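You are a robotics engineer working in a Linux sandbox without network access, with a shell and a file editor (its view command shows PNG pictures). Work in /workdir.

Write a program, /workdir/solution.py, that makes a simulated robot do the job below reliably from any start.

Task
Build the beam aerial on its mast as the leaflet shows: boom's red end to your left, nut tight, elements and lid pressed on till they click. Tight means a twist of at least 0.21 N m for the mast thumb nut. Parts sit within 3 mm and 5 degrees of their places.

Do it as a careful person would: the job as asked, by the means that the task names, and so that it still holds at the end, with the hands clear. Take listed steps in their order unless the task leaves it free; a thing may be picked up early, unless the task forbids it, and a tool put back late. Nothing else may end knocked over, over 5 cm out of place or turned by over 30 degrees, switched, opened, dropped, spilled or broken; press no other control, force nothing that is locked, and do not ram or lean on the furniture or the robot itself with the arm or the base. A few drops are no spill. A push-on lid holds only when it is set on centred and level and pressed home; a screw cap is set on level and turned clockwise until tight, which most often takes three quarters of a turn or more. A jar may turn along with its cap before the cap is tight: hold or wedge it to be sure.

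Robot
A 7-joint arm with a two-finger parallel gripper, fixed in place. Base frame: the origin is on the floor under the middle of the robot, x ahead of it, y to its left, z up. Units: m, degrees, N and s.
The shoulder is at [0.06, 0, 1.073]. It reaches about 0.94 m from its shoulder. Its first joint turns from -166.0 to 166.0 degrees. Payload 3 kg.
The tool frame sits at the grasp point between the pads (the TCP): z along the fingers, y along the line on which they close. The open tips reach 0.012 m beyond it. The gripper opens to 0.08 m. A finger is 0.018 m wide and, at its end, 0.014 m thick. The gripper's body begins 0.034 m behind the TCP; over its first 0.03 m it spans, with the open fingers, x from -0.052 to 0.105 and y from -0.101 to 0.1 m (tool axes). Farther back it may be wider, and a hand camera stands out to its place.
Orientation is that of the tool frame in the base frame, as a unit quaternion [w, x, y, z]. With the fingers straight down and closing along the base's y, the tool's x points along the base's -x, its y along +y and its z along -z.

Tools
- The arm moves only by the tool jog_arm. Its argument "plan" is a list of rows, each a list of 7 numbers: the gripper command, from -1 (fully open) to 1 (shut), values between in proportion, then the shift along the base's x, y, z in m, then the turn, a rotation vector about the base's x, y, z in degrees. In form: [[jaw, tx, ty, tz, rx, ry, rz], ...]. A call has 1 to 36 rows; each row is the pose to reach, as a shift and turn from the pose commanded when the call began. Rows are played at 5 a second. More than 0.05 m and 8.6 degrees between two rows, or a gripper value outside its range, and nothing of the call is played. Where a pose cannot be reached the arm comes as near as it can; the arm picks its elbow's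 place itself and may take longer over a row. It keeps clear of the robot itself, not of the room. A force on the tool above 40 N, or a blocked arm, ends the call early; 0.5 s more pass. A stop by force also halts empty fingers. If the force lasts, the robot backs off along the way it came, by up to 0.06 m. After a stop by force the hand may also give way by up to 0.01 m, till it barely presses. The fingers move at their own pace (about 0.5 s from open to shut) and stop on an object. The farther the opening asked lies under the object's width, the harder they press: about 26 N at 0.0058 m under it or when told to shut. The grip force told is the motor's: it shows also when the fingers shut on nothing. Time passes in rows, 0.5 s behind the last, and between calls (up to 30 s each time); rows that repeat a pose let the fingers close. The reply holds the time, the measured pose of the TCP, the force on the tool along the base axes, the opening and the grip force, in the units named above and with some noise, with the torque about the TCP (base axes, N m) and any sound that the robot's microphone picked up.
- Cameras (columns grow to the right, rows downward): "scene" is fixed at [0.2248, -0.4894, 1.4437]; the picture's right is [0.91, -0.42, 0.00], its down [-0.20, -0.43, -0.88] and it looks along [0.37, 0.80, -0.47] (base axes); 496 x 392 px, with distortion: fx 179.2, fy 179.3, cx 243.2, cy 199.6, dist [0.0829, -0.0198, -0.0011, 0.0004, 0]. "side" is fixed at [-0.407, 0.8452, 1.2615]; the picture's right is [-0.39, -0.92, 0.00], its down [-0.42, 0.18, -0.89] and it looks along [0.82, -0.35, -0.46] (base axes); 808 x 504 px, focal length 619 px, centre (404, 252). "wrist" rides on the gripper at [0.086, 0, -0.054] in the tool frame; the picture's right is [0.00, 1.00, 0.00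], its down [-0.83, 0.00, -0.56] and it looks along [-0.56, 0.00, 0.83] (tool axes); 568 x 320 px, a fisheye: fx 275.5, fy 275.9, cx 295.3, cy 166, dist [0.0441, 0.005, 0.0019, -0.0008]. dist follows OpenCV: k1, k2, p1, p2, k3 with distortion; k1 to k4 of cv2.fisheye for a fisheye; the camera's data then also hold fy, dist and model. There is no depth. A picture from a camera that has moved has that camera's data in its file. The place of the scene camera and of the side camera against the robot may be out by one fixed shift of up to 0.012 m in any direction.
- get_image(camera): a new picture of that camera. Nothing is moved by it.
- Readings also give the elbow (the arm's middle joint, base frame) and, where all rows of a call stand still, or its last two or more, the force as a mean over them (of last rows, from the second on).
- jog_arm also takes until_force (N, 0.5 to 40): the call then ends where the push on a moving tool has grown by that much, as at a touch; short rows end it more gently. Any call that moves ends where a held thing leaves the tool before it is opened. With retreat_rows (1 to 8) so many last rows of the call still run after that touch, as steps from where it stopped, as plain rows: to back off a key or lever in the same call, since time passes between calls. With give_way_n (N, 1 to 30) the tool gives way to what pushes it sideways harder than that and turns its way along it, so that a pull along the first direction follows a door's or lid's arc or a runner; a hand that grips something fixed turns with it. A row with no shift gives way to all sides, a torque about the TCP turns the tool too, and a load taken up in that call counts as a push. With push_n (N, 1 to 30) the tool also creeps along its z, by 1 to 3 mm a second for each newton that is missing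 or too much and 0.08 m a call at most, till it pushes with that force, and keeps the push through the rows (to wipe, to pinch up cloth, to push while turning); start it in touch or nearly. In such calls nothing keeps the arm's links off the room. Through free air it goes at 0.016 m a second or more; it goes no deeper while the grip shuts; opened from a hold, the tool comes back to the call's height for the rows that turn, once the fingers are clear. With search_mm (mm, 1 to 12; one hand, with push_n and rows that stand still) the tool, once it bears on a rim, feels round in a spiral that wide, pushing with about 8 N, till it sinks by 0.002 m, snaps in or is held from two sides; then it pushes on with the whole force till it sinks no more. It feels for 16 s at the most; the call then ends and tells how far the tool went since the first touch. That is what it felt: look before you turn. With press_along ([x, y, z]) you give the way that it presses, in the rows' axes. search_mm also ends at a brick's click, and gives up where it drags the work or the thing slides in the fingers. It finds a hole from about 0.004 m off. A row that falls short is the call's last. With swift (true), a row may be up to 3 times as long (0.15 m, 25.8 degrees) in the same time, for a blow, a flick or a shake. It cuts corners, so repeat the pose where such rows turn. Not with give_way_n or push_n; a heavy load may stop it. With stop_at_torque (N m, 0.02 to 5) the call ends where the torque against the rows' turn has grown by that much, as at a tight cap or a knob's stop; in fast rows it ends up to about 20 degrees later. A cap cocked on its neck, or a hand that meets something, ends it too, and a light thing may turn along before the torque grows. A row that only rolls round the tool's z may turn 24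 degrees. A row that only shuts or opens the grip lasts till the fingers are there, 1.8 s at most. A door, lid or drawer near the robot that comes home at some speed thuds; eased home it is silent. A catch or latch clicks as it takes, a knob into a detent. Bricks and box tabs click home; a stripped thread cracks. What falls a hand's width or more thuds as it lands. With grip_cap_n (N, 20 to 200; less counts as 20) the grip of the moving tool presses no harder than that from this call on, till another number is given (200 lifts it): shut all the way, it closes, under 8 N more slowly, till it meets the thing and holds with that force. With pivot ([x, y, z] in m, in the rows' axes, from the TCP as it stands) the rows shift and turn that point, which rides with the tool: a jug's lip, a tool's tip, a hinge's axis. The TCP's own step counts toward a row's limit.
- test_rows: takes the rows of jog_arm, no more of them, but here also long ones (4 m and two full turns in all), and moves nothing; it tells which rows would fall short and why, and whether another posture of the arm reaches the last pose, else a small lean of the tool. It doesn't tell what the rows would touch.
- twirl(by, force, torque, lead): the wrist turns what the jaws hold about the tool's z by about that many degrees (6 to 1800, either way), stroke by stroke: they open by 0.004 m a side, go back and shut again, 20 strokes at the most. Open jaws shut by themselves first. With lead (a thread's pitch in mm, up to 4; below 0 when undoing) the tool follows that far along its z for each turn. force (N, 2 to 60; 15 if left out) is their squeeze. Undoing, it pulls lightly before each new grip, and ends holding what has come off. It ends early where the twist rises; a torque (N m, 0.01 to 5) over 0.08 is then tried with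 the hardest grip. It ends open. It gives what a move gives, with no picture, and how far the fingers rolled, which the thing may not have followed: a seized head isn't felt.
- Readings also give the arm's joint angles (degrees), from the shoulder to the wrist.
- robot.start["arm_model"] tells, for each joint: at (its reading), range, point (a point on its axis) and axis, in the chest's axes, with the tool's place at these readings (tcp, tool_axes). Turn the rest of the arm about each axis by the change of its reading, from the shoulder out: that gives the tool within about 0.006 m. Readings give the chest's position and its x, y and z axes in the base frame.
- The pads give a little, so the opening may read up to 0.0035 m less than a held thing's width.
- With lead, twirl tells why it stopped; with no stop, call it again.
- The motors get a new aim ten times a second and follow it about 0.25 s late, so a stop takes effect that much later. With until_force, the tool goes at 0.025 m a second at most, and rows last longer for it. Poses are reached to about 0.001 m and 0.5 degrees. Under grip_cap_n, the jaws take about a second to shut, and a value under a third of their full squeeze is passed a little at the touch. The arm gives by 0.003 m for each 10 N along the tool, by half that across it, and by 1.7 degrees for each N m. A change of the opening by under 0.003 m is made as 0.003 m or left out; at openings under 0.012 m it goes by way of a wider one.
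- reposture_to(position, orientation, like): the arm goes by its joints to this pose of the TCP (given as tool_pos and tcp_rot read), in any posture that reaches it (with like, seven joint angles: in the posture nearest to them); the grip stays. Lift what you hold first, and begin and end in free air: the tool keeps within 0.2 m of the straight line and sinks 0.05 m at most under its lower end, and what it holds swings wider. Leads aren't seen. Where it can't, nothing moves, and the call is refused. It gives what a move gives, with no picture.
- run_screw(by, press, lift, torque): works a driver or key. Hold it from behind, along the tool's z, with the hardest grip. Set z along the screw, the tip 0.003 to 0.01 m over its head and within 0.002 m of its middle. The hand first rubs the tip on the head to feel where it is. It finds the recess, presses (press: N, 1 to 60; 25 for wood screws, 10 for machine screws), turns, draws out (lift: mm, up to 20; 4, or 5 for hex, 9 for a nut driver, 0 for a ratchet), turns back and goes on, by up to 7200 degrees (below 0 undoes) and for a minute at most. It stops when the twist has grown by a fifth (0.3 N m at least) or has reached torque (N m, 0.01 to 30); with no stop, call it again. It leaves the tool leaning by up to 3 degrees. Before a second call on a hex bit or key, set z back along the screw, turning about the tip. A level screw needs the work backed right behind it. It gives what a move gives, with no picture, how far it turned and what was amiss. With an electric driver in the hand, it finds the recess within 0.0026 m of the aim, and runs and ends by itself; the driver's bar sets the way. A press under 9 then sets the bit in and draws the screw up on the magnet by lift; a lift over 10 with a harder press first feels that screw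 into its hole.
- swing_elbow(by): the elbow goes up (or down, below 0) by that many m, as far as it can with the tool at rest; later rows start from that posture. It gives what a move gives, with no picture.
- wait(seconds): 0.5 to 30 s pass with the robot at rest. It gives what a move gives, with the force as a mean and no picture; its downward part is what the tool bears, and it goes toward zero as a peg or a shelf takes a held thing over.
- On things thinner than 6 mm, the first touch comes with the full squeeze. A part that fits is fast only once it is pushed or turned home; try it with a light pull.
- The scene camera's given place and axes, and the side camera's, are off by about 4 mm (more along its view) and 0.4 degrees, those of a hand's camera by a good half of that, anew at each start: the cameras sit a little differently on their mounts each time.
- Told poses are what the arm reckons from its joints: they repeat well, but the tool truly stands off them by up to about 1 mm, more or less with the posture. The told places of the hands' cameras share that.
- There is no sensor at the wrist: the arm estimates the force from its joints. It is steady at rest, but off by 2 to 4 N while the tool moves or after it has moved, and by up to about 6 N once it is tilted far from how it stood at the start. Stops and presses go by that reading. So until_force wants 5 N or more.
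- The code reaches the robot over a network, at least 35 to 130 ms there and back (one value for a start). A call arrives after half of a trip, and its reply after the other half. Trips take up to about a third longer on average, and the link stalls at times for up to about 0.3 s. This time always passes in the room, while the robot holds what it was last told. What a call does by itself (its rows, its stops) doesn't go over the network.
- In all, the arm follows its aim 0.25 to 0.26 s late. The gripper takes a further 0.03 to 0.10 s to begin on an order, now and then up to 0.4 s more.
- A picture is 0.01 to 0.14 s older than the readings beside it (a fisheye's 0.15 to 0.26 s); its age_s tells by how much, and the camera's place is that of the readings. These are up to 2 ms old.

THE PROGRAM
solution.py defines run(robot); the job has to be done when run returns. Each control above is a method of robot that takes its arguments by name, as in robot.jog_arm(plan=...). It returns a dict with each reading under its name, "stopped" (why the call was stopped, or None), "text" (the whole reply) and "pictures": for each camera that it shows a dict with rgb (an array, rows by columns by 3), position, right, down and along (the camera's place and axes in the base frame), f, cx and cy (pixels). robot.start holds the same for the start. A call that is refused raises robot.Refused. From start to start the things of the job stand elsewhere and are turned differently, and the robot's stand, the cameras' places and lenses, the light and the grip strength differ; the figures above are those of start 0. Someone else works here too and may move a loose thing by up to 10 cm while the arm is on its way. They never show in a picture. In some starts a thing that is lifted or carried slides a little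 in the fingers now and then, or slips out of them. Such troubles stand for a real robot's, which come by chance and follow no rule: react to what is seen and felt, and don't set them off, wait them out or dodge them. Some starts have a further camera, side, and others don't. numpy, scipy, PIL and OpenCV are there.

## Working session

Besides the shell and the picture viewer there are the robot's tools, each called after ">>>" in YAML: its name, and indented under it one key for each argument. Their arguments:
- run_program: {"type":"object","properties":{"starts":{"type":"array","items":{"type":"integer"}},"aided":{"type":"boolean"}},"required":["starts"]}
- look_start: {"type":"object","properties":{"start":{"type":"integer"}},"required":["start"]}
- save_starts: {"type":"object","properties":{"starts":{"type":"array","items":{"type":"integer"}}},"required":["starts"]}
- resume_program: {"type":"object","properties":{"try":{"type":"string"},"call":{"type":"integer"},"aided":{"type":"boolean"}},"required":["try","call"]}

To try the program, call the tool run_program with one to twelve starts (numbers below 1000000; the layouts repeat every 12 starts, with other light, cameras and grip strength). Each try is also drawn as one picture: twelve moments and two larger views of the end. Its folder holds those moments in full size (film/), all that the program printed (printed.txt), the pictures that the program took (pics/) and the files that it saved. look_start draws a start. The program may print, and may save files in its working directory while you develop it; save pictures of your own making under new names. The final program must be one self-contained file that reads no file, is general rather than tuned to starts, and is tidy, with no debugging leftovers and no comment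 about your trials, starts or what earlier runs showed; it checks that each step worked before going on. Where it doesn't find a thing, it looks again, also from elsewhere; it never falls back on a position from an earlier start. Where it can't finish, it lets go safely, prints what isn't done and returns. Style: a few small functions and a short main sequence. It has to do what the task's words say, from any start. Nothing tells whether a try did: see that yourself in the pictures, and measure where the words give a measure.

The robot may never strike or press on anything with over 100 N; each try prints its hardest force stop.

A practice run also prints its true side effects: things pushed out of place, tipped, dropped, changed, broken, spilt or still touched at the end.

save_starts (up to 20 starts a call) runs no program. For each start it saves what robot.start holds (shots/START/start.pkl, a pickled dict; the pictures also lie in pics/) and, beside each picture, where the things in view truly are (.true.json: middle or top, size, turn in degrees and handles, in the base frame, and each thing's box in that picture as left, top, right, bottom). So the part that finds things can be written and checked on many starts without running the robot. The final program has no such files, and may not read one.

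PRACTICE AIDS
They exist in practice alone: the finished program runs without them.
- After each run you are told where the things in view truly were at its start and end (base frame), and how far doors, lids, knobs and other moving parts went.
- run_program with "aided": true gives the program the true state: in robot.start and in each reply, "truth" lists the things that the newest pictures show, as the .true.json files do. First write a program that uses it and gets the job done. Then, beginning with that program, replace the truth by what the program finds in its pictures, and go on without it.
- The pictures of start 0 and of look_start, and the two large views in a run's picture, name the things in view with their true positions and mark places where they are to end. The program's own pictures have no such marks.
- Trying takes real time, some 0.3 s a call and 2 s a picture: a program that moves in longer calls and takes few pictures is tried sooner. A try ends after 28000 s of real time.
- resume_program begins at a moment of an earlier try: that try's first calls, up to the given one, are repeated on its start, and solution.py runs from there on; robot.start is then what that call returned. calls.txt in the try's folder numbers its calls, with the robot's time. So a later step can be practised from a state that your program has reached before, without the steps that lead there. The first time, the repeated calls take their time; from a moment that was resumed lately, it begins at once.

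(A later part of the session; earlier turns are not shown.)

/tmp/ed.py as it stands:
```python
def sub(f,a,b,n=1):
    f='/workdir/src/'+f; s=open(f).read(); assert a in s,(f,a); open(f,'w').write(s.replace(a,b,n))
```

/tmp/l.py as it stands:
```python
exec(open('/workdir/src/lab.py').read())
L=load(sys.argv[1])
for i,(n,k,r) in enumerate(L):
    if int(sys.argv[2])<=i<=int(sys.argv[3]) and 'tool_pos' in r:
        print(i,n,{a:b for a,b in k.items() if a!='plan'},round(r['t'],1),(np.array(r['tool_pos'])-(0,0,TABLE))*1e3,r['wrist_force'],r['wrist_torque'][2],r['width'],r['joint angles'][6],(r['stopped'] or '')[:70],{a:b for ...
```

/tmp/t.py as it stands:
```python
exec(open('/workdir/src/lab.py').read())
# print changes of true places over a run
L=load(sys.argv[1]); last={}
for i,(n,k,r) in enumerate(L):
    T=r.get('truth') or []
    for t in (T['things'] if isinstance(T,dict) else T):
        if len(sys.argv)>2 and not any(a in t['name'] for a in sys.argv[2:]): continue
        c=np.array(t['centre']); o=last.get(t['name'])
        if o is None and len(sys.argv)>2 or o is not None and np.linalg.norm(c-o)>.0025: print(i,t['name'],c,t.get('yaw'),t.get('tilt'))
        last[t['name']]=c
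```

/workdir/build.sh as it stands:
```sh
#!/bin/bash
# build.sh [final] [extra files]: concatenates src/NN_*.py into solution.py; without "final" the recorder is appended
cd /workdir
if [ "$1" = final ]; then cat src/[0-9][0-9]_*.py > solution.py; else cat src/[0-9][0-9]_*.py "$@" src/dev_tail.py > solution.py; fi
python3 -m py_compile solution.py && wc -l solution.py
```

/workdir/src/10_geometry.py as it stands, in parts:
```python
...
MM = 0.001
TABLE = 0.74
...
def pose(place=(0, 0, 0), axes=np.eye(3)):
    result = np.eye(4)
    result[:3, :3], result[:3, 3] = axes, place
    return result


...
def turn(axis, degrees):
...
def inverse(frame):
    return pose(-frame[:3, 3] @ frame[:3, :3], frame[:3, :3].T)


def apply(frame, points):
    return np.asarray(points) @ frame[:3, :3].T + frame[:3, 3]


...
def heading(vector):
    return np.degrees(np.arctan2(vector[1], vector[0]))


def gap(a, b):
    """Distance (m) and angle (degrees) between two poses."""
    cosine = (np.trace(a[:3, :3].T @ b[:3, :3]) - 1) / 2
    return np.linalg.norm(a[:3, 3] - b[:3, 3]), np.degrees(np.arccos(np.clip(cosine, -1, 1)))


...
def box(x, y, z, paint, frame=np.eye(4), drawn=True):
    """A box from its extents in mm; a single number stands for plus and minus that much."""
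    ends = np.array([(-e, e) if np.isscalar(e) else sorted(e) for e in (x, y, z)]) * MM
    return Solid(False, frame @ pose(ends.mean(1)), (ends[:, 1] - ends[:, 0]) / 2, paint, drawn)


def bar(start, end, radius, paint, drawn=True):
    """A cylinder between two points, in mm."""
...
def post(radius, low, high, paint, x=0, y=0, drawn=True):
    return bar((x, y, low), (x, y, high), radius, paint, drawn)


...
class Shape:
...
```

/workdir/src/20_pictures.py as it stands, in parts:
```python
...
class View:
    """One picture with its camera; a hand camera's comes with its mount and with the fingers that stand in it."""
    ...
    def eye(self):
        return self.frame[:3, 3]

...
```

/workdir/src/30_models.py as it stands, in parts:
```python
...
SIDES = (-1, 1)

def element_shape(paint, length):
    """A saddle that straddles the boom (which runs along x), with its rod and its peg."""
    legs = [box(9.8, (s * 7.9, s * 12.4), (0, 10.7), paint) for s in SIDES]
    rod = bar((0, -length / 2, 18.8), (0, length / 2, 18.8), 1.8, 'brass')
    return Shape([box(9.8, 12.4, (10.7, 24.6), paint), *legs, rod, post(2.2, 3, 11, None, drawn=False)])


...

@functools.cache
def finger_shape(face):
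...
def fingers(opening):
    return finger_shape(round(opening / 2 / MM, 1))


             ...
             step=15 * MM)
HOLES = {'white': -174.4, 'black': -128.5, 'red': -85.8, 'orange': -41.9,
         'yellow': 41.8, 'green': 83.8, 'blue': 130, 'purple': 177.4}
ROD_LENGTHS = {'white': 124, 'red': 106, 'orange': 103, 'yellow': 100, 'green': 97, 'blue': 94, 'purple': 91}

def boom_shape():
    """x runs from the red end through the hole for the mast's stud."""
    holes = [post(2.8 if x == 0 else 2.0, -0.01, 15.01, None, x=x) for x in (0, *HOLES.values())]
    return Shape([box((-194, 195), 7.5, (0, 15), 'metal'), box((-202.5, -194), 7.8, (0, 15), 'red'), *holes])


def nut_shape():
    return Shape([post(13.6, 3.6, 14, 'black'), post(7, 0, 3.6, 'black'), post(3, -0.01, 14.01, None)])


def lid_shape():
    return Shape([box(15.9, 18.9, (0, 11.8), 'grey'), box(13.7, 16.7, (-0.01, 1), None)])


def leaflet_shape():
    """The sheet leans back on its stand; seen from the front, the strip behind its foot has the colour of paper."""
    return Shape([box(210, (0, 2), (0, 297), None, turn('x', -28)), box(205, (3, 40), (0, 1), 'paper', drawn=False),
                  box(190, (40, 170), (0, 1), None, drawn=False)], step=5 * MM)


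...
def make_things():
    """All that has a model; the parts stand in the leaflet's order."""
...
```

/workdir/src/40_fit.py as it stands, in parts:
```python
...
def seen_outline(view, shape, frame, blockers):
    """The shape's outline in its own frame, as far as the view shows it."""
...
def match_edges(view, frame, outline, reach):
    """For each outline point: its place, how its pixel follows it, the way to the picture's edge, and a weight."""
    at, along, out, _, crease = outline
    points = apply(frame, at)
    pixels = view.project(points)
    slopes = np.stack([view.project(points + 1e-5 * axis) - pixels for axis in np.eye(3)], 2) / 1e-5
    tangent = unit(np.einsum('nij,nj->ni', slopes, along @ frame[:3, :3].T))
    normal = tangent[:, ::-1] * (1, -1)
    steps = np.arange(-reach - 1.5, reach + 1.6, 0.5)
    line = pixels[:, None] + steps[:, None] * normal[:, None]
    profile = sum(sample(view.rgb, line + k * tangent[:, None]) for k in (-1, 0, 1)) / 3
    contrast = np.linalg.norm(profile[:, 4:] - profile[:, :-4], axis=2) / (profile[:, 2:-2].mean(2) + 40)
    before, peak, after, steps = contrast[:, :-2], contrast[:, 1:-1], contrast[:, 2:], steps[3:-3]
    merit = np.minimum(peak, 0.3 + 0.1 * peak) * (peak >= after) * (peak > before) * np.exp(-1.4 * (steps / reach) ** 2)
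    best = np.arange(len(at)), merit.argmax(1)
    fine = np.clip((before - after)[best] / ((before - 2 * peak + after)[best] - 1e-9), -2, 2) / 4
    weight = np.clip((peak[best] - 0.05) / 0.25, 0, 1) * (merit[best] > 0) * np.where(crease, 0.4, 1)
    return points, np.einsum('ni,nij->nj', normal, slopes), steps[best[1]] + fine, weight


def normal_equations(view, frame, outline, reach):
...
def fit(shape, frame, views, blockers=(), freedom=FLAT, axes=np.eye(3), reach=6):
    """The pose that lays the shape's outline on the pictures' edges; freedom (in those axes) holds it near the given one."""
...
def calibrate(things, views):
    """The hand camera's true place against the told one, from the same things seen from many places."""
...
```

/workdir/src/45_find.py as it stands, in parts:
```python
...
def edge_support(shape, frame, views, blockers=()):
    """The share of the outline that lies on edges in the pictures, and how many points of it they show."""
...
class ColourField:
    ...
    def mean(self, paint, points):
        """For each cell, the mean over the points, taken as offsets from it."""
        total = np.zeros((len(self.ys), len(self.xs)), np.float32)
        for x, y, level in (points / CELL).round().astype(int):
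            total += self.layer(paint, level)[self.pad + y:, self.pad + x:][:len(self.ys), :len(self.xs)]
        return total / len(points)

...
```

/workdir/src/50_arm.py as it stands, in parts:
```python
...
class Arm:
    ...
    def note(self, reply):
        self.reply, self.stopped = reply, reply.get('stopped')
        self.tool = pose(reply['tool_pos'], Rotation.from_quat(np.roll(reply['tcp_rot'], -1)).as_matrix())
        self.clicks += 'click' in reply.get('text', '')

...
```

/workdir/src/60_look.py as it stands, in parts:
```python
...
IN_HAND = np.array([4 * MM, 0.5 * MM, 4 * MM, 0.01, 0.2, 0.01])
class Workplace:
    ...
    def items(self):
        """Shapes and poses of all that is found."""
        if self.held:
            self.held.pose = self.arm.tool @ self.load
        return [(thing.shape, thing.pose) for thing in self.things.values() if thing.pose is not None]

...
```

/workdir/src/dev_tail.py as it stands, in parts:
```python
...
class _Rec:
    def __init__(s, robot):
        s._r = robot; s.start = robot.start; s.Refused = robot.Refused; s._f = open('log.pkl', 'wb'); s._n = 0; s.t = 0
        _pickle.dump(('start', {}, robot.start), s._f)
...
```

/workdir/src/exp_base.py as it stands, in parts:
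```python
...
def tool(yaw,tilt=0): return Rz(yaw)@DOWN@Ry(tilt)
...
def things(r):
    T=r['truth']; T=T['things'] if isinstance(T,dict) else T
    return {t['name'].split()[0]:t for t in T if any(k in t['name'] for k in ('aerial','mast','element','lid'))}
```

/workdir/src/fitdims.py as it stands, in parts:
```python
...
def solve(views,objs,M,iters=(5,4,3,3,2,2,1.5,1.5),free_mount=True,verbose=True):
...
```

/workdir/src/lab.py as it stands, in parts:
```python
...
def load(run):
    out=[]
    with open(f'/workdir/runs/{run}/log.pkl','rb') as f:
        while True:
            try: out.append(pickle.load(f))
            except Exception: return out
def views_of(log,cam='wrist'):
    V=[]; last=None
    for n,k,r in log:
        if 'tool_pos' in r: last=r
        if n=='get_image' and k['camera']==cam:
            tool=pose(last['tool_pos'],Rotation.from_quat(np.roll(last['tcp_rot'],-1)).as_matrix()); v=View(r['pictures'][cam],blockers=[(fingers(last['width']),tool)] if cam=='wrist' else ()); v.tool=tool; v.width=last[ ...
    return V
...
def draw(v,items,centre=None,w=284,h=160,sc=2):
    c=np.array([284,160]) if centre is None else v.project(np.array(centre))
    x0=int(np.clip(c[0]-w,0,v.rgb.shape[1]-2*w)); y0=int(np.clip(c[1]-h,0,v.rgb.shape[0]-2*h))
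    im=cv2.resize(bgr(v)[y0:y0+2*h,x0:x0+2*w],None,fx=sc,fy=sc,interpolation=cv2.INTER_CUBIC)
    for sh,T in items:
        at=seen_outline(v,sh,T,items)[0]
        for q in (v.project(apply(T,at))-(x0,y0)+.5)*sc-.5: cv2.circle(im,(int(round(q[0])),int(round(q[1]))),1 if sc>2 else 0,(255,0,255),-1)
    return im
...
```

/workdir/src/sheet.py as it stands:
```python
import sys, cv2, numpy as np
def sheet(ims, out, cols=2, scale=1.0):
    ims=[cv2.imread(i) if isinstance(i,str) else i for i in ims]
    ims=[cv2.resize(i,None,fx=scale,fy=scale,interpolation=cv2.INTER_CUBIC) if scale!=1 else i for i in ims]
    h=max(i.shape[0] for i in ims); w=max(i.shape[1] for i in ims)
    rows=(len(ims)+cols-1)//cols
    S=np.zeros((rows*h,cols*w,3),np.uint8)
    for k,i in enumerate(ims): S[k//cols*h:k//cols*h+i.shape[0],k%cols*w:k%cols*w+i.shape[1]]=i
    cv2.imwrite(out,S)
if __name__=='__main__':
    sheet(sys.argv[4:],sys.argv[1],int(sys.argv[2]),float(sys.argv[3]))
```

View /tmp/x.png

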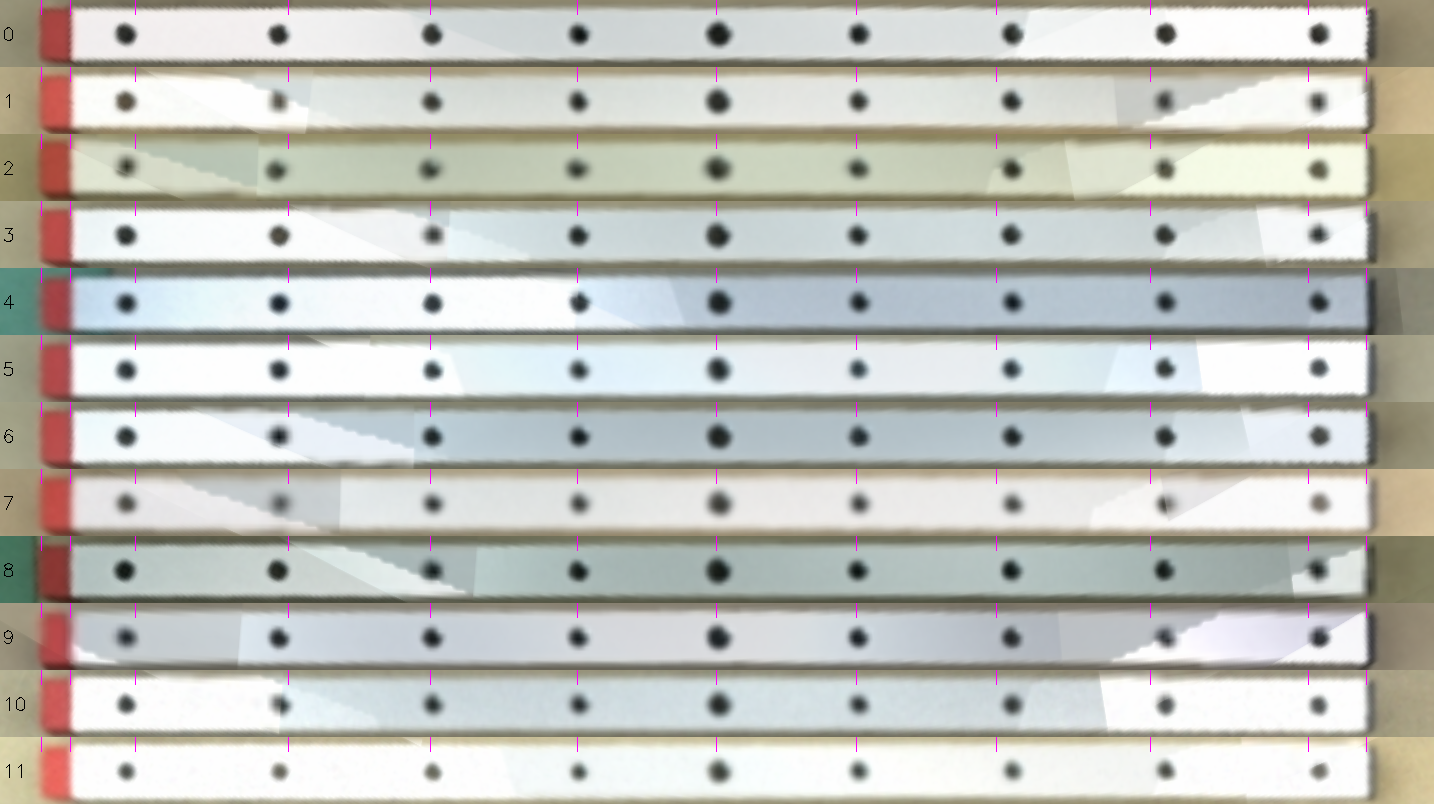

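```bash
cd /workdir && export OMP_NUM_THREADS=1 OPENBLAS_NUM_THREADS=1 && python3 - <<'E'
exec(open('/tmp/ed.py').read())
sub('30_models.py',"""HOLES = {'white': -174.4, 'black': -128.5, 'red': -85.8, 'orange': -41.9,
         'yellow': 41.8, 'green': 83.8, 'blue': 130, 'purple': 177.4}""","""HOLES = {'white': -178, 'black': -132, 'red': -86, 'orange': -42, 'yellow': 42, 'green': 88, 'blue': 134, 'purple': 180}""")
sub('30_models.py',"post(2.8 if x == 0 else 2.0,","post(3.3 if x == 0 else 2.6,")
sub('30_models.py',"box((-202.5, -194), 7.8","box((-203, -194), 7.8")
sub('50_arm.py',"self.clicks += 'click' in reply.get('text', '')","self.clicks += any(sound in reply.get('heard', '') for sound in ('snap', 'click'))")
sub('dev_tail.py',"file=f)\n","file=f)\n    _pickle.dump((_rec._n, a if a[0] != 'move' else ()), _rec._g); _rec._g.flush()\n")
sub('dev_tail.py',"s._n = 0;","s._g = open('trace.pkl', 'wb'); s._n = 0;")
E
cat >> src/lab.py <<'E'
def view_at(L,i,M=np.eye(4)):
    r=L[i-1][2]; tool=pose(r['tool_pos'],Rotation.from_quat(np.roll(r['tcp_rot'],-1)).as_matrix())
    v=View(L[i][2]['pictures']['wrist'],M,0,[(fingers(r['width']),tool)]); v.tool=tool; return v
def state(run,n): return pickle.load(open(f'/workdir/runs/{run}/state{n}.pkl','rb'))
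E
python3 - <<'E'
exec(open('/workdir/src/lab.py').read())
L=load('013_start11'); M=state('013_start11',24)[3]; print([k for k in L[156][2] if k!='text'], L[156][2].get('heard'))
ims=[]
for i,z in ((99,.057),(104,.008),(111,.008),(408,.057),(413,.008),(420,.008)):
    v=view_at(L,i,M); ims.append(draw(v,[],apply(v.tool,(0,0,z)),w=70,h=60,sc=3))
cv2.imwrite('/tmp/x.png',np.vstack([np.hstack(ims[:3]),np.hstack(ims[3:])]))
E
grep -E "refit (lid|black)" runs/013_start11/trace.txt | tail -9
```

```text
['stopped', 't', 'tool_pos', 'tcp_rot', 'wrist_force', 'mean force', 'wrist_torque', 'width', 'finger_force', 'joint angles', 'elbow', "joints allow a turn about the tool's z of", 'the tool went since the first touch', 'chest position', 'chest axes', 'heard', 'stopped in row 5', 'truth', 'pictures'] snap
191 484 refit black 0.53 208.40 [ 0.1 -0.7  0.2][-1.4  0.  -0.4]
194 486 refit black 0.49 200.40 [ 0.3  0.8 -2.4][ 3.2  0.1 -0.4]
408 824 refit lid 0.56 89.60 [-0.1  0.1 -0. ][0.  0.  0.2]
413 829 refit lid 0.60 76.60 [-0.  -1.2  0. ][ 0.  -0.  -0.1]
413 829 refit lid 0.76 76.60 [ 1.1 -0.1  0.8][0.1 0.3 0. ]
417 835 refit lid 0.59 76.60 [ 1.1 -0.1  0. ][-0.   1.5 -0. ]
417 835 refit black 0.39 301.00 [-1.4 -1.5 -0. ][ 0.  -0.   0.2]
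420 838 refit lid 0.67 77.60 [ 1.5 -0.2 -0.2][0.1 2.4 0. ]
420 838 refit black 0.36 195.40 [-0.7 -0.8 -0. ][ 0.  -0.   0.1]
```

View /tmp/x.png

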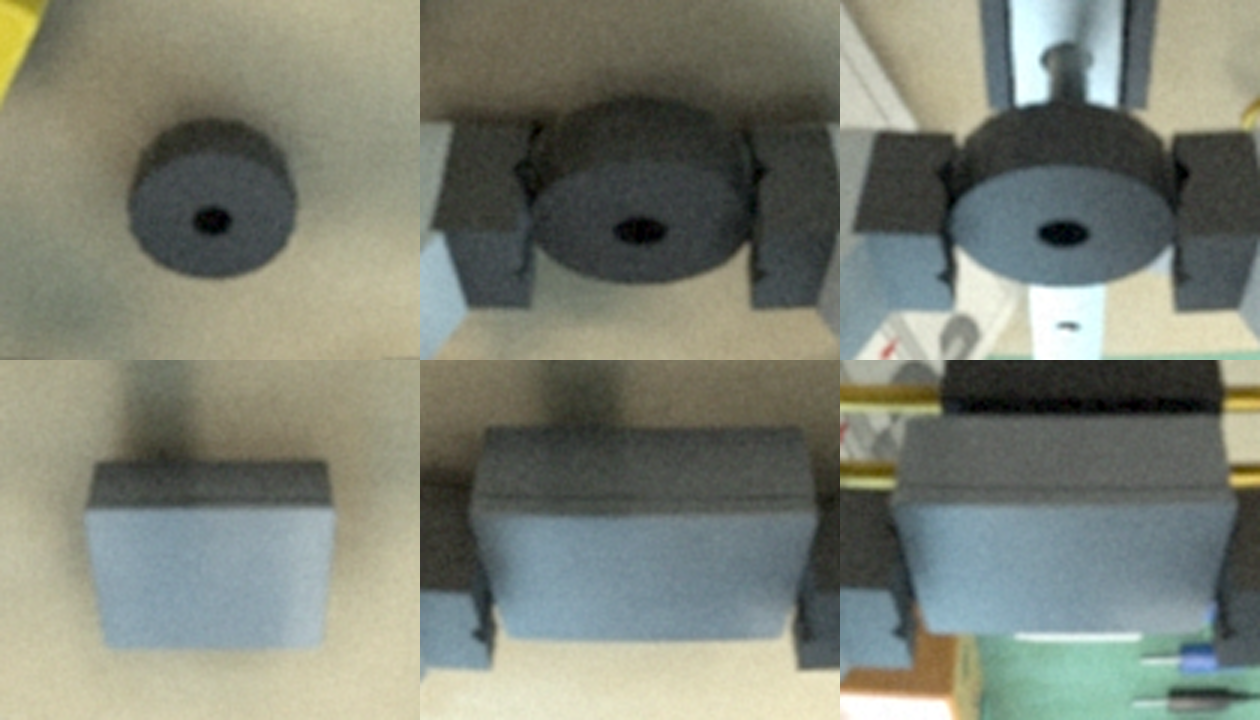

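```bash
cd /workdir && export OMP_NUM_THREADS=1 OPENBLAS_NUM_THREADS=1 && python3 - <<'E'
exec(open('/tmp/ed.py').read())
sub('40_fit.py',"/ (profile[:, 2:-2].mean(2) + 40)","/ (profile.mean((1, 2))[:, None] + 40)")
E
cat > src/dims2.py <<'E'
# offline: joint fit of model dimensions over the survey datasets
exec(open('/workdir/src/lab.py').read())
def el(p,n):
    legs=[box(p['ex'],(s*p['ei'],s*p['ey']),(0,p['el']),n) for s in SIDES]
    return [box(p['ex'],p['ey'],(p['el'],p['et']),n),*legs,bar((0,-p[n]/2,p['rz']),(0,p[n]/2,p['rz']),p['rr'],'brass'),post(2.2,3,11,None,drawn=False)]
def dip(p,n):
    bend=[(9*np.cos(a),48.7+9*np.sin(a)) for a in np.linspace(0,np.pi,5)]
    S=[box(p['dx'],p['dy'],(p['el'],p['dt']),'black'),box(p['bx'],p['by'],(p['dt'],p['bt']),'black')]
    for s in SIDES:
        S+=[box(p['dx'],(s*p['ei'],s*p['ey']),(0,p['el']),'black'),post(p['pr'],p['bt'],p['pt'],None,y=p['py']*s),bar((p['lx']*s,-48.7,p['lz']),(p['lx']*s,48.7,p['lz']),p['rr'],'brass')]
        S+=[bar((a[0],s*a[1],19),(b[0],s*b[1],19),1.8,'brass',drawn=False) for a,b in zip(bend,bend[1:])]
    return S
def mast(p,n): return [post(p['mR'],0,p['mt'],'black'),post(p['mr'],p['mt'],p['s0'],None),box(p['sx'],p['sy'],(p['s0'],p['s1']),'black'),*[box(p['sx'],(s*p['si'],s*p['sy']),(p['s1'],p['s2']),'black') for s in SIDES],post(p['ur'],p['s1'],p['ut'],None)]
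def boom(p,n): return [box((p['o1'],p['o2']),p['oy'],(0,p['oz']),'metal'),box((p['o0'],p['o1']),p['oc'],(0,p['oz']),'red'),post(p['h0'],-.01,p['oz']+.01,None),*[post(p['hr'],-.01,p['oz']+.01,None,x=p['x'+k]) for k in HOLES]]
def nut(p,n): return [post(p['nR'],0,p['nH'],'black'),post(p['nr'],-.01,p['nH']+.01,None)]
def lid(p,n): return [box(p['ix'],p['iy'],(0,p['iz']),'grey')]
MODEL=dict(mast=mast,boom=boom,nut=nut,lid=lid,black=dip,**{n:el for n in ROD_LENGTHS})
p=dict(ex=10,ey=12.5,ei=8,el=11,et=25,rz=19,rr=2,dx=16,dy=19,dt=25,bx=13.3,by=16.1,bt=30.5,pr=3,pt=34,py=8,lx=9,lz=19,mR=36,mt=5,mr=10,s0=51,s1=59,s2=71,sx=16,sy=13,si=8,ur=3,ut=86,o0=-203,o1=-194,o2=195,oy=7.5,oz=15,oc=7.8,h0=3.3,hr=2.6,nR=14,nH=14,nr=3,ix=16,iy=19,iz=12,**ROD_LENGTHS,**{'x'+k:x for k,x in HOLES.items()})
K=list(p); D=[]
for i in range(12):
    V=views_of(load(f'009_start{i}')); bench,M,cast,P,H=pickle.load(open(f'v/world{i}.pkl','rb'))
    for v in V: v.frame=v.told@M; v.tones=None
    P['mast']=pose(P['mast'][:3,3],bench[:3,:3]); P.pop('leaflet')
    if P['lid'][2,2]<0: P['lid']=pose((*P['lid'][:2,3],TABLE))@turn('z',heading(P['lid'][:3,0]))
    D.append((V,P))
class T_: pass
for it in range(4):
    S={n:Shape(f(p,n)) for n,f in MODEL.items()}; J={}
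    for n,f in MODEL.items():
        a=f(p,n); J[n]=np.array([[np.r_[y.frame[:3,3]-x.frame[:3,3],y.half-x.half]/.01 for x,y in zip(a,f({**p,k:p[k]+.01},n))] for k in K])
    A=np.eye(len(K))*1.; b=np.zeros(len(K))
    for V,P in D:
        ts=[]
        for n in P:
            t=T_(); t.shape=S[n]; t.n=n; t.pose=P[n].copy()
            if abs(t.pose[2,2])<.5: t.pose[2,3]=TABLE+p['ex']*MM
            if it==0: t.pose=fit(t.shape,t.pose,V)
            ts.append(t)
        calibrate(ts,V); items=[(t.shape,t.pose) for t in ts]
        for t in ts:
            P[t.n]=t.pose; rows=[]; W=[]; sh=t.shape
            for v in V:
                o=seen_outline(v,sh,t.pose,items)
                if not len(o[0]): continue
                pts,sl,off,w=match_edges(v,t.pose,o,2); own=o[3]
                loc=np.einsum('ni,nij->nj',o[0]-sh.centres[own],sh.axes[own])/sh.half[own]
                d=J[t.n][:,own,:3]+np.einsum('nij,knj->kni',sh.axes[own],J[t.n][:,own,3:]*loc)
                jd=np.einsum('kni,ni->nk',d@t.pose[:3,:3].T,sl)
                if abs(t.pose[2,2])<.5: jd[:,K.index('ex')]+=sl[:,2]*MM
                rows.append(np.c_[sl[:,:2],np.cross(pts-t.pose[:3,3],sl)[:,2],jd,off]); W.append(w/(1+(off/.6)**2))
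            R=np.vstack(rows); N=R.T@(R*np.concatenate(W)[:,None]); N=N[3:,3:]-N[3:,:3]@np.linalg.solve(N[:3,:3]+np.eye(3),N[:3,3:])
            A+=N[:-1,:-1]; b+=N[:-1,-1]
    for k,d in zip(K,np.linalg.solve(A,b)): p[k]+=1.3*d
print(' '.join(f'{k}={x:.2f}' for k,x in p.items()))
E
time python3 src/dims2.py
```

```text
ex=9.71 ey=12.28 ei=7.83 el=10.90 et=24.24 rz=18.63 rr=1.79 dx=15.62 dy=18.72 dt=24.64 bx=12.99 by=15.92 bt=31.10 pr=2.15 pt=33.40 py=8.12 lx=9.00 lz=18.59 mR=35.77 mt=4.94 mr=9.97 s0=50.94 s1=59.16 s2=70.76 sx=15.77 sy=12.89 si=8.49 ur=2.83 ut=85.41 o0=-203.65 o1=-194.24 o2=194.47 oy=7.75 oz=14.42 oc=7.69 h0=3.06 hr=2.39 nR=13.32 nH=12.81 nr=2.89 ix=15.77 iy=18.77 iz=12.33 white=123.81 red=105.69 orange=102.62 yellow=99.86 green=96.47 blue=93.85 purple=90.83 xwhite=-178.05 xblack=-132.02 xred=-85.95 xorange=-42.01 xyellow=41.93 xgreen=87.91 xblue=133.91 xpurple=180.02
real	0m56.593s
user	0m56.289s
sys	0m0.296s
```

```bash
cd /workdir && export OMP_NUM_THREADS=1 OPENBLAS_NUM_THREADS=1 && python3 - <<'E'
exec(open('/tmp/ed.py').read())
s=open('/workdir/src/40_fit.py').read()
a=s.index("    contrast = np.linalg.norm"); b=s.index("    weight = np.clip")
s=s[:a]+'''    contrast = np.linalg.norm(profile[:, 4:] - profile[:, :-4], axis=2) / (profile[:, 2:-2].mean(2) + 40)
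    peak, steps = contrast[:, 1:-1], steps[3:-3]
    merit = np.minimum(peak, 0.3 + 0.1 * peak) * (peak >= contrast[:, 2:]) * (peak > contrast[:, :-2])
    best = np.arange(len(at)), (merit * np.exp(-1.4 * (steps / reach) ** 2)).argmax(1)
    light = profile ** 2.2
    rise = np.log(np.linalg.norm(light[:, 4:] - light[:, :-4], axis=2) + 1)
    before, middle, after = (rise[best[0], best[1] + k] for k in range(3))
    fine = np.clip((after - before) / np.maximum(2 * middle - before - after, 0.02) / 4, -0.9, 0.9)
'''+s[b:]
open('/workdir/src/40_fit.py','w').write(s)
E
time python3 src/dims2.py
```

```text
ex=9.77 ey=12.31 ei=7.89 el=11.25 et=24.36 rz=18.75 rr=1.80 dx=15.79 dy=18.89 dt=24.94 bx=12.96 by=16.11 bt=31.44 pr=1.67 pt=33.48 py=8.08 lx=9.02 lz=18.61 mR=35.98 mt=5.22 mr=9.83 s0=50.95 s1=59.27 s2=71.05 sx=15.96 sy=13.02 si=8.56 ur=2.59 ut=85.80 o0=-203.86 o1=-194.02 o2=194.23 oy=7.63 oz=14.65 oc=7.75 h0=3.28 hr=2.61 nR=13.62 nH=13.38 nr=3.24 ix=15.74 iy=18.77 iz=12.71 white=124.08 red=106.23 orange=102.84 yellow=99.95 green=96.74 blue=94.07 purple=91.06 xwhite=-178.07 xblack=-132.07 xred=-85.94 xorange=-42.04 xyellow=41.91 xgreen=87.87 xblue=133.84 xpurple=179.97
real	1m1.969s
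user	1m1.653s
sys	0m0.300s
```

```bash
cd /workdir && export OMP_NUM_THREADS=1 OPENBLAS_NUM_THREADS=1 && python3 - <<'E'
s=open('/workdir/src/30_models.py').read()
def cut(a,b,new):
    global s
    i=s.index(a); j=s.index(b); s=s[:i]+new+s[j:]
cut('def element_shape','@functools.cache','''def legs(length, paint):
    return [box(length, (s * 7.9, s * 12.3), (0, 11.2), paint) for s in SIDES]


def element_shape(paint, length):
    """A saddle that straddles the boom (which runs along x), with its rod and its peg."""
    rod = bar((0, -length / 2, 18.8), (0, length / 2, 18.8), 1.8, 'brass')
    return Shape([box(9.8, 12.3, (11.2, 24.4), paint), *legs(9.8, paint), rod, post(2.2, 3, 11.3, None, drawn=False)])


def dipole_shape():
    bend = [(9 * np.cos(a), 48.7 + 9 * np.sin(a)) for a in np.linspace(0, np.pi, 5)]
    solids = [box(15.8, 18.9, (11.2, 24.9), 'black'), box(13, 16.1, (24.9, 31.4), 'black'), *legs(15.8, 'black')]
    for s in SIDES:
        solids += [post(1.9, 31.4, 33.6, None, y=8 * s), bar((9 * s, -48.7, 18.7), (9 * s, 48.7, 18.7), 1.8, 'brass')]
        solids += [bar((a[0], s * a[1], 18.7), (b[0], s * b[1], 18.7), 1.8, 'brass', drawn=False)
                   for a, b in zip(bend, bend[1:])]
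    return Shape(solids)


def mast_shape():
    walls = [box(16, (s * 8.5, s * 13), (59.3, 71), 'black') for s in SIDES]
    return Shape([post(36, 0, 5.2, 'black'), post(9.8, 5.2, 51, None), box(16, 13, (51, 59.3), 'black'),
                  *walls, post(2.7, 59.3, 85.8, None)])


''')
cut('def boom_shape','def leaflet_shape','''def boom_shape():
    """x runs from the red end through the hole for the mast's stud."""
    holes = [post(3.3 if x == 0 else 2.6, -0.01, 14.71, None, x=x) for x in (0, *HOLES.values())]
    return Shape([box((-194, 194.3), 7.6, (0, 14.7), 'metal'), box((-203.8, -194), 7.7, (0, 14.7), 'red'), *holes])


def nut_shape():
    return Shape([post(13.6, 0, 13.4, 'black'), post(3.2, -0.01, 13.41, None)])


def lid_shape():
    return Shape([box(15.8, 18.8, (0, 12.6), 'grey'), box(13.7, 16.7, (-0.01, 1), None)])


''')
open('/workdir/src/30_models.py','w').write(s)
E
cat > /tmp/e.py <<'E'
exec(open('/workdir/src/lab.py').read())
run='013_start11'; L=load(run); things=make_things(); _,bench,H,M,cast,S=state(run,96)
V=[view_at(L,i,M) for i in range(72,97) if L[i][0]=='get_image']
for n,(T,l) in S.items(): things[n].pose=T
use=[t for n,t in things.items() if n not in('leaflet','boom')]
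for k in range(2): M2=calibrate(use,V)
print('mount',M[:3,3]*1e3,M2[:3,3]*1e3,gap(M,M2)[1])
items=[(t.shape,t.pose) for t in things.values()]
B=fit(things['boom'].shape,things['boom'].pose,V,items,np.array([.02,.02,.02,.1,.1,.1])); print('boom on mast',(inverse(things['mast'].pose)@B)[:3,3]*1e3,edge_support(things['boom'].shape,B,V,items))
def show(T): return f'{(T[:3,3]*1e3).round(1)}{Rotation.from_matrix(T[:3,:3]).as_rotvec(degrees=True).round(1)}'
import glob
for st,name,pics in ((96,'nut',(99,104,108,111)),(138,'white',0),(179,'black',0),(201,'red',0),(280,'yellow',0),(404,'lid',0)):
    st=min(int(f.split('state')[1][:-4]) for f in glob.glob(f'runs/{run}/state*') if int(f.split('state')[1][:-4])>=st)
    S=state(run,st)[5]; th=things[name]; P=S[name][0]
    idx=[i for i in range(st,st+25) if i<len(L) and L[i][0]=='get_image'][:4]; v=[view_at(L,i,M2) for i in idx]
    P0=fit(th.shape,P,v[:1],reach=8); P1=fit(th.shape,P0,v[1:2],reach=8); ld=inverse(v[1].tool)@P1
    line=f'{name} {edge_support(th.shape,P1,v[1:2])[0]:.2f} standoff-grasp {show(inverse(v[1].tool)@P0@inverse(ld))[:22]} y={ld[1,3]*1e3:.1f} free:'
    for w in v[1:]:
        F=fit(th.shape,w.tool@ld,[w],(),IN_HAND,w.tool[:3,:3],reach=8); l2=inverse(w.tool)@F
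        line+=f' {((l2-ld)[:3,3]*1e3).round(1)}{gap(l2,ld)[1]:.1f}'
    print(line)
E
python3 /tmp/e.py
```

```text
mount [ 1.704  0.733 -0.031] [1.256 0.613 0.179] 0.0
boom on mast [-0.445  0.592 59.69 ] (np.float64(0.6309489388689391), np.float64(3187.2))
nut 0.63 standoff-grasp [ 0.1  0.7 -0. ][-0.   y=-0.6 free: [-0.1 -0.   0.3]1.7 [-0.4 -0.  -0.2]1.7 [ 0.6  0.1 -0.4]1.2
white 0.70 standoff-grasp [ 0.3 -0.  -0. ][0.  0 y=0.5 free: [-0.1 -0.   0. ]0.3 [0.3 0.3 0.7]5.7 [-0.8 -0.7 -2.5]5.9
black 0.63 standoff-grasp [ 0.2  0.  -0. ][-0.1  y=-0.8 free: [-0.6  0.   0.9]0.8 [-2.3 -0.3  0.5]4.2 [-2.3  0.1  1.1]1.3
red 0.63 standoff-grasp [-0.   0.3  0. ][ 0.   y=-0.2 free: [ 1.4  0.  -0.9]1.3 [-0.   0.5 -0.3]0.3 [ 1.   0.3 -1. ]0.7
yellow 0.65 standoff-grasp [ 0.3 -0.5  0. ][ 0.   y=0.2 free: [ 1.  -0.  -0.7]0.3 [ 1.  -0.2 -1.2]0.4 [ 1.4 -0.3 -0.8]0.9
lid 0.80 standoff-grasp [-0.3 -1.7  0. ][0.  0 y=1.1 free: [-0.4 -0.   0.3]0.4 [-0.1 -0.1  1.1]0.8 [-0.1  0.1  1.2]1.0
```

```bash
cd /workdir && export OMP_NUM_THREADS=1 OPENBLAS_NUM_THREADS=1
python3 - <<'E'
exec(open('/workdir/src/lab.py').read())
L=load('013_start11'); print([(i,r['heard']) for i,(n,k,r) in enumerate(L) if r.get('heard')])
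for i in (146,148,151,154,155,156,187,189,192,195,196):
    T=L[i][2].get('truth'); T=T['things'] if isinstance(T,dict) else T
    print(i,[(t['centre'],t['yaw'],t['tilt']) for t in T if t['name'].startswith('white' if i<170 else 'black dip')])
print([t for t in T if 'nut' in t['name']])
E
cat > /tmp/x_nut.py <<'E'

def run(robot):
    for tq in (0.1, 0.15, 0.21, 0.25, 0.3, 0.3, 0.35, 0.4, 0.5, 0.6, 0.8):
        r = robot.twirl(by=720 if tq == 0.1 else 90, force=20, torque=tq, lead=1.0)
        T = robot.get_image(camera='wrist')['truth']; T = T['things'] if isinstance(T, dict) else T
        print(tq, round(r['t']), r['fingers rolled'], r['strokes'], (r['stopped'] or '')[:60], r.get('heard'), [(t['yaw']) for t in T if 'nut' in t['name'] or 'boom' in t['name']])
E
./build.sh /tmp/x_nut.py
```

```text
[(156, 'snap'), (197, 'snap'), (219, 'snap'), (278, 'snap'), (299, 'snap'), (339, 'snap'), (380, 'snap'), (402, 'snap'), (423, 'snap')]
146 [([0.459, 0.371, 0.753], -49.0, 0)]
148 [([0.376, 0.665, 0.857], -45.0, 2)]
151 [([0.375, 0.664, 0.83], -45.0, 2)]
154 [([0.374, 0.664, 0.83], -45.0, 2)]
155 [([0.374, 0.664, 0.827], -45.0, 2)]
156 [([0.372, 0.666, 0.817], -45.0, 0)]
187 [([0.363, 0.53, 0.757], -55.0, 0)]
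189 [([0.406, 0.632, 0.866], -45.0, 1)]
192 [([0.405, 0.632, 0.833], -45.0, 2)]
195 [([0.406, 0.632, 0.834], -44.0, 1)]
196 [([0.406, 0.632, 0.829], -44.0, 1)]
[{'name': 'mast thumb nut', 'centre': [0.499, 0.541, 0.822], 'size': [0.028, 0.027, 0.014], 'yaw': 157.0, 'tilt': 0, 'foot_top_z': [0.815, 0.829]}]
1302 solution.py
```

>>> resume_program:
  try: "013_start11"
  call: 117
  aided: true

```text
start 11: the program ran to its end; ended at 516 s after 22 calls; force stops 0; side effects: none; picture: runs/014_start11/film.png
truly, at the start (base frame, m): aerial boom middle [0.3, 0.393, 0.747], turned -45.0 degrees; mast thumb nut middle [0.691, 0.368, 0.747], turned 30.0 degrees; white reflector element middle [0.459, 0.372, 0.753], turned -49.0 degrees; black dipole element middle [0.363, 0.53, 0.757], turned -55.0 degrees; red director element middle [0.547, 0.278, 0.753], turned -67.0 degrees; orange director element middle [0.222, 0.62, 0.75], turned 100.0 degrees; yellow director element middle [0.417, 0.393, 0.753], turned -44.0 degrees; green director element middle [0.293, 0.552, 0.75], turned 140.0 degrees; blue director element middle [0.512, 0.335, 0.75], turned -56.0 degrees; purple director element middle [0.446, 0.515, 0.753], turned -40.0 degrees; dipole lid middle [0.356, 0.62, 0.746], turned -158.0 degrees; swab tube middle [0.615, 0.12, 0.783], turned -35.0 degrees; flux jar middle [0.675, 0.18, 0.764], turned -35.0 degrees
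truly, at the end (base frame, m): aerial boom middle [0.496, 0.544, 0.807], turned -45.0 degrees; mast thumb nut middle [0.499, 0.541, 0.822], turned 152.0 degrees; white reflector element middle [0.459, 0.372, 0.753], turned -49.0 degrees; black dipole element middle [0.363, 0.53, 0.757], turned -55.0 degrees; red director element middle [0.547, 0.278, 0.753], turned -67.0 degrees; orange director element middle [0.222, 0.62, 0.75], turned 100.0 degrees; yellow director element middle [0.417, 0.393, 0.753], turned -44.0 degrees; green director element middle [0.293, 0.552, 0.75], turned 140.0 degrees; blue director element middle [0.512, 0.335, 0.75], turned -56.0 degrees; purple director element middle [0.446, 0.515, 0.753], turned -40.0 degrees; dipole lid middle [0.356, 0.62, 0.746], turned -158.0 degrees; beam aerial leaflet middle [0.6, 0.676, 0.873], turned -28.0 degrees; blue test plug middle [0.222, 0.737, 0.746], turned -45.0 degrees; alcohol bottle middle [0.735, 0.24, 0.789], turned -35.0 degrees; blue test plug middle [0.186, 0.774, 0.746], turned -45.0 degrees; flux jar middle [0.675, 0.18, 0.764], turned -35.0 degrees
0.1 361 312.0 4 the twist at the wrist rose to the torque asked for None [-45.0, 175.0]
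0.15 373 2.0 2 the twist at the wrist rose to the torque asked for None [-45.0, 165.0]
0.21 384 0.0 2 the twist at the wrist rose to the torque asked for None [-45.0, 163.0]
0.25 396 2.0 2 the twist at the wrist rose to the torque asked for None [-45.0, 158.0]
0.3 408 1.0 2 the twist at the wrist rose to the torque asked for None [-45.0, 157.0]
0.3 422 90.0 2  None [-45.0, 155.0]
0.35 444 90.0 2  None [-45.0, 155.0]
0.4 458 90.0 2  None [-45.0, 154.0]
0.5 480 90.0 2  None [-45.0, 153.0]
0.6 495 90.0 2  None [-45.0, 153.0]
0.8 516 90.0 2  None [-45.0, 152.0]
```

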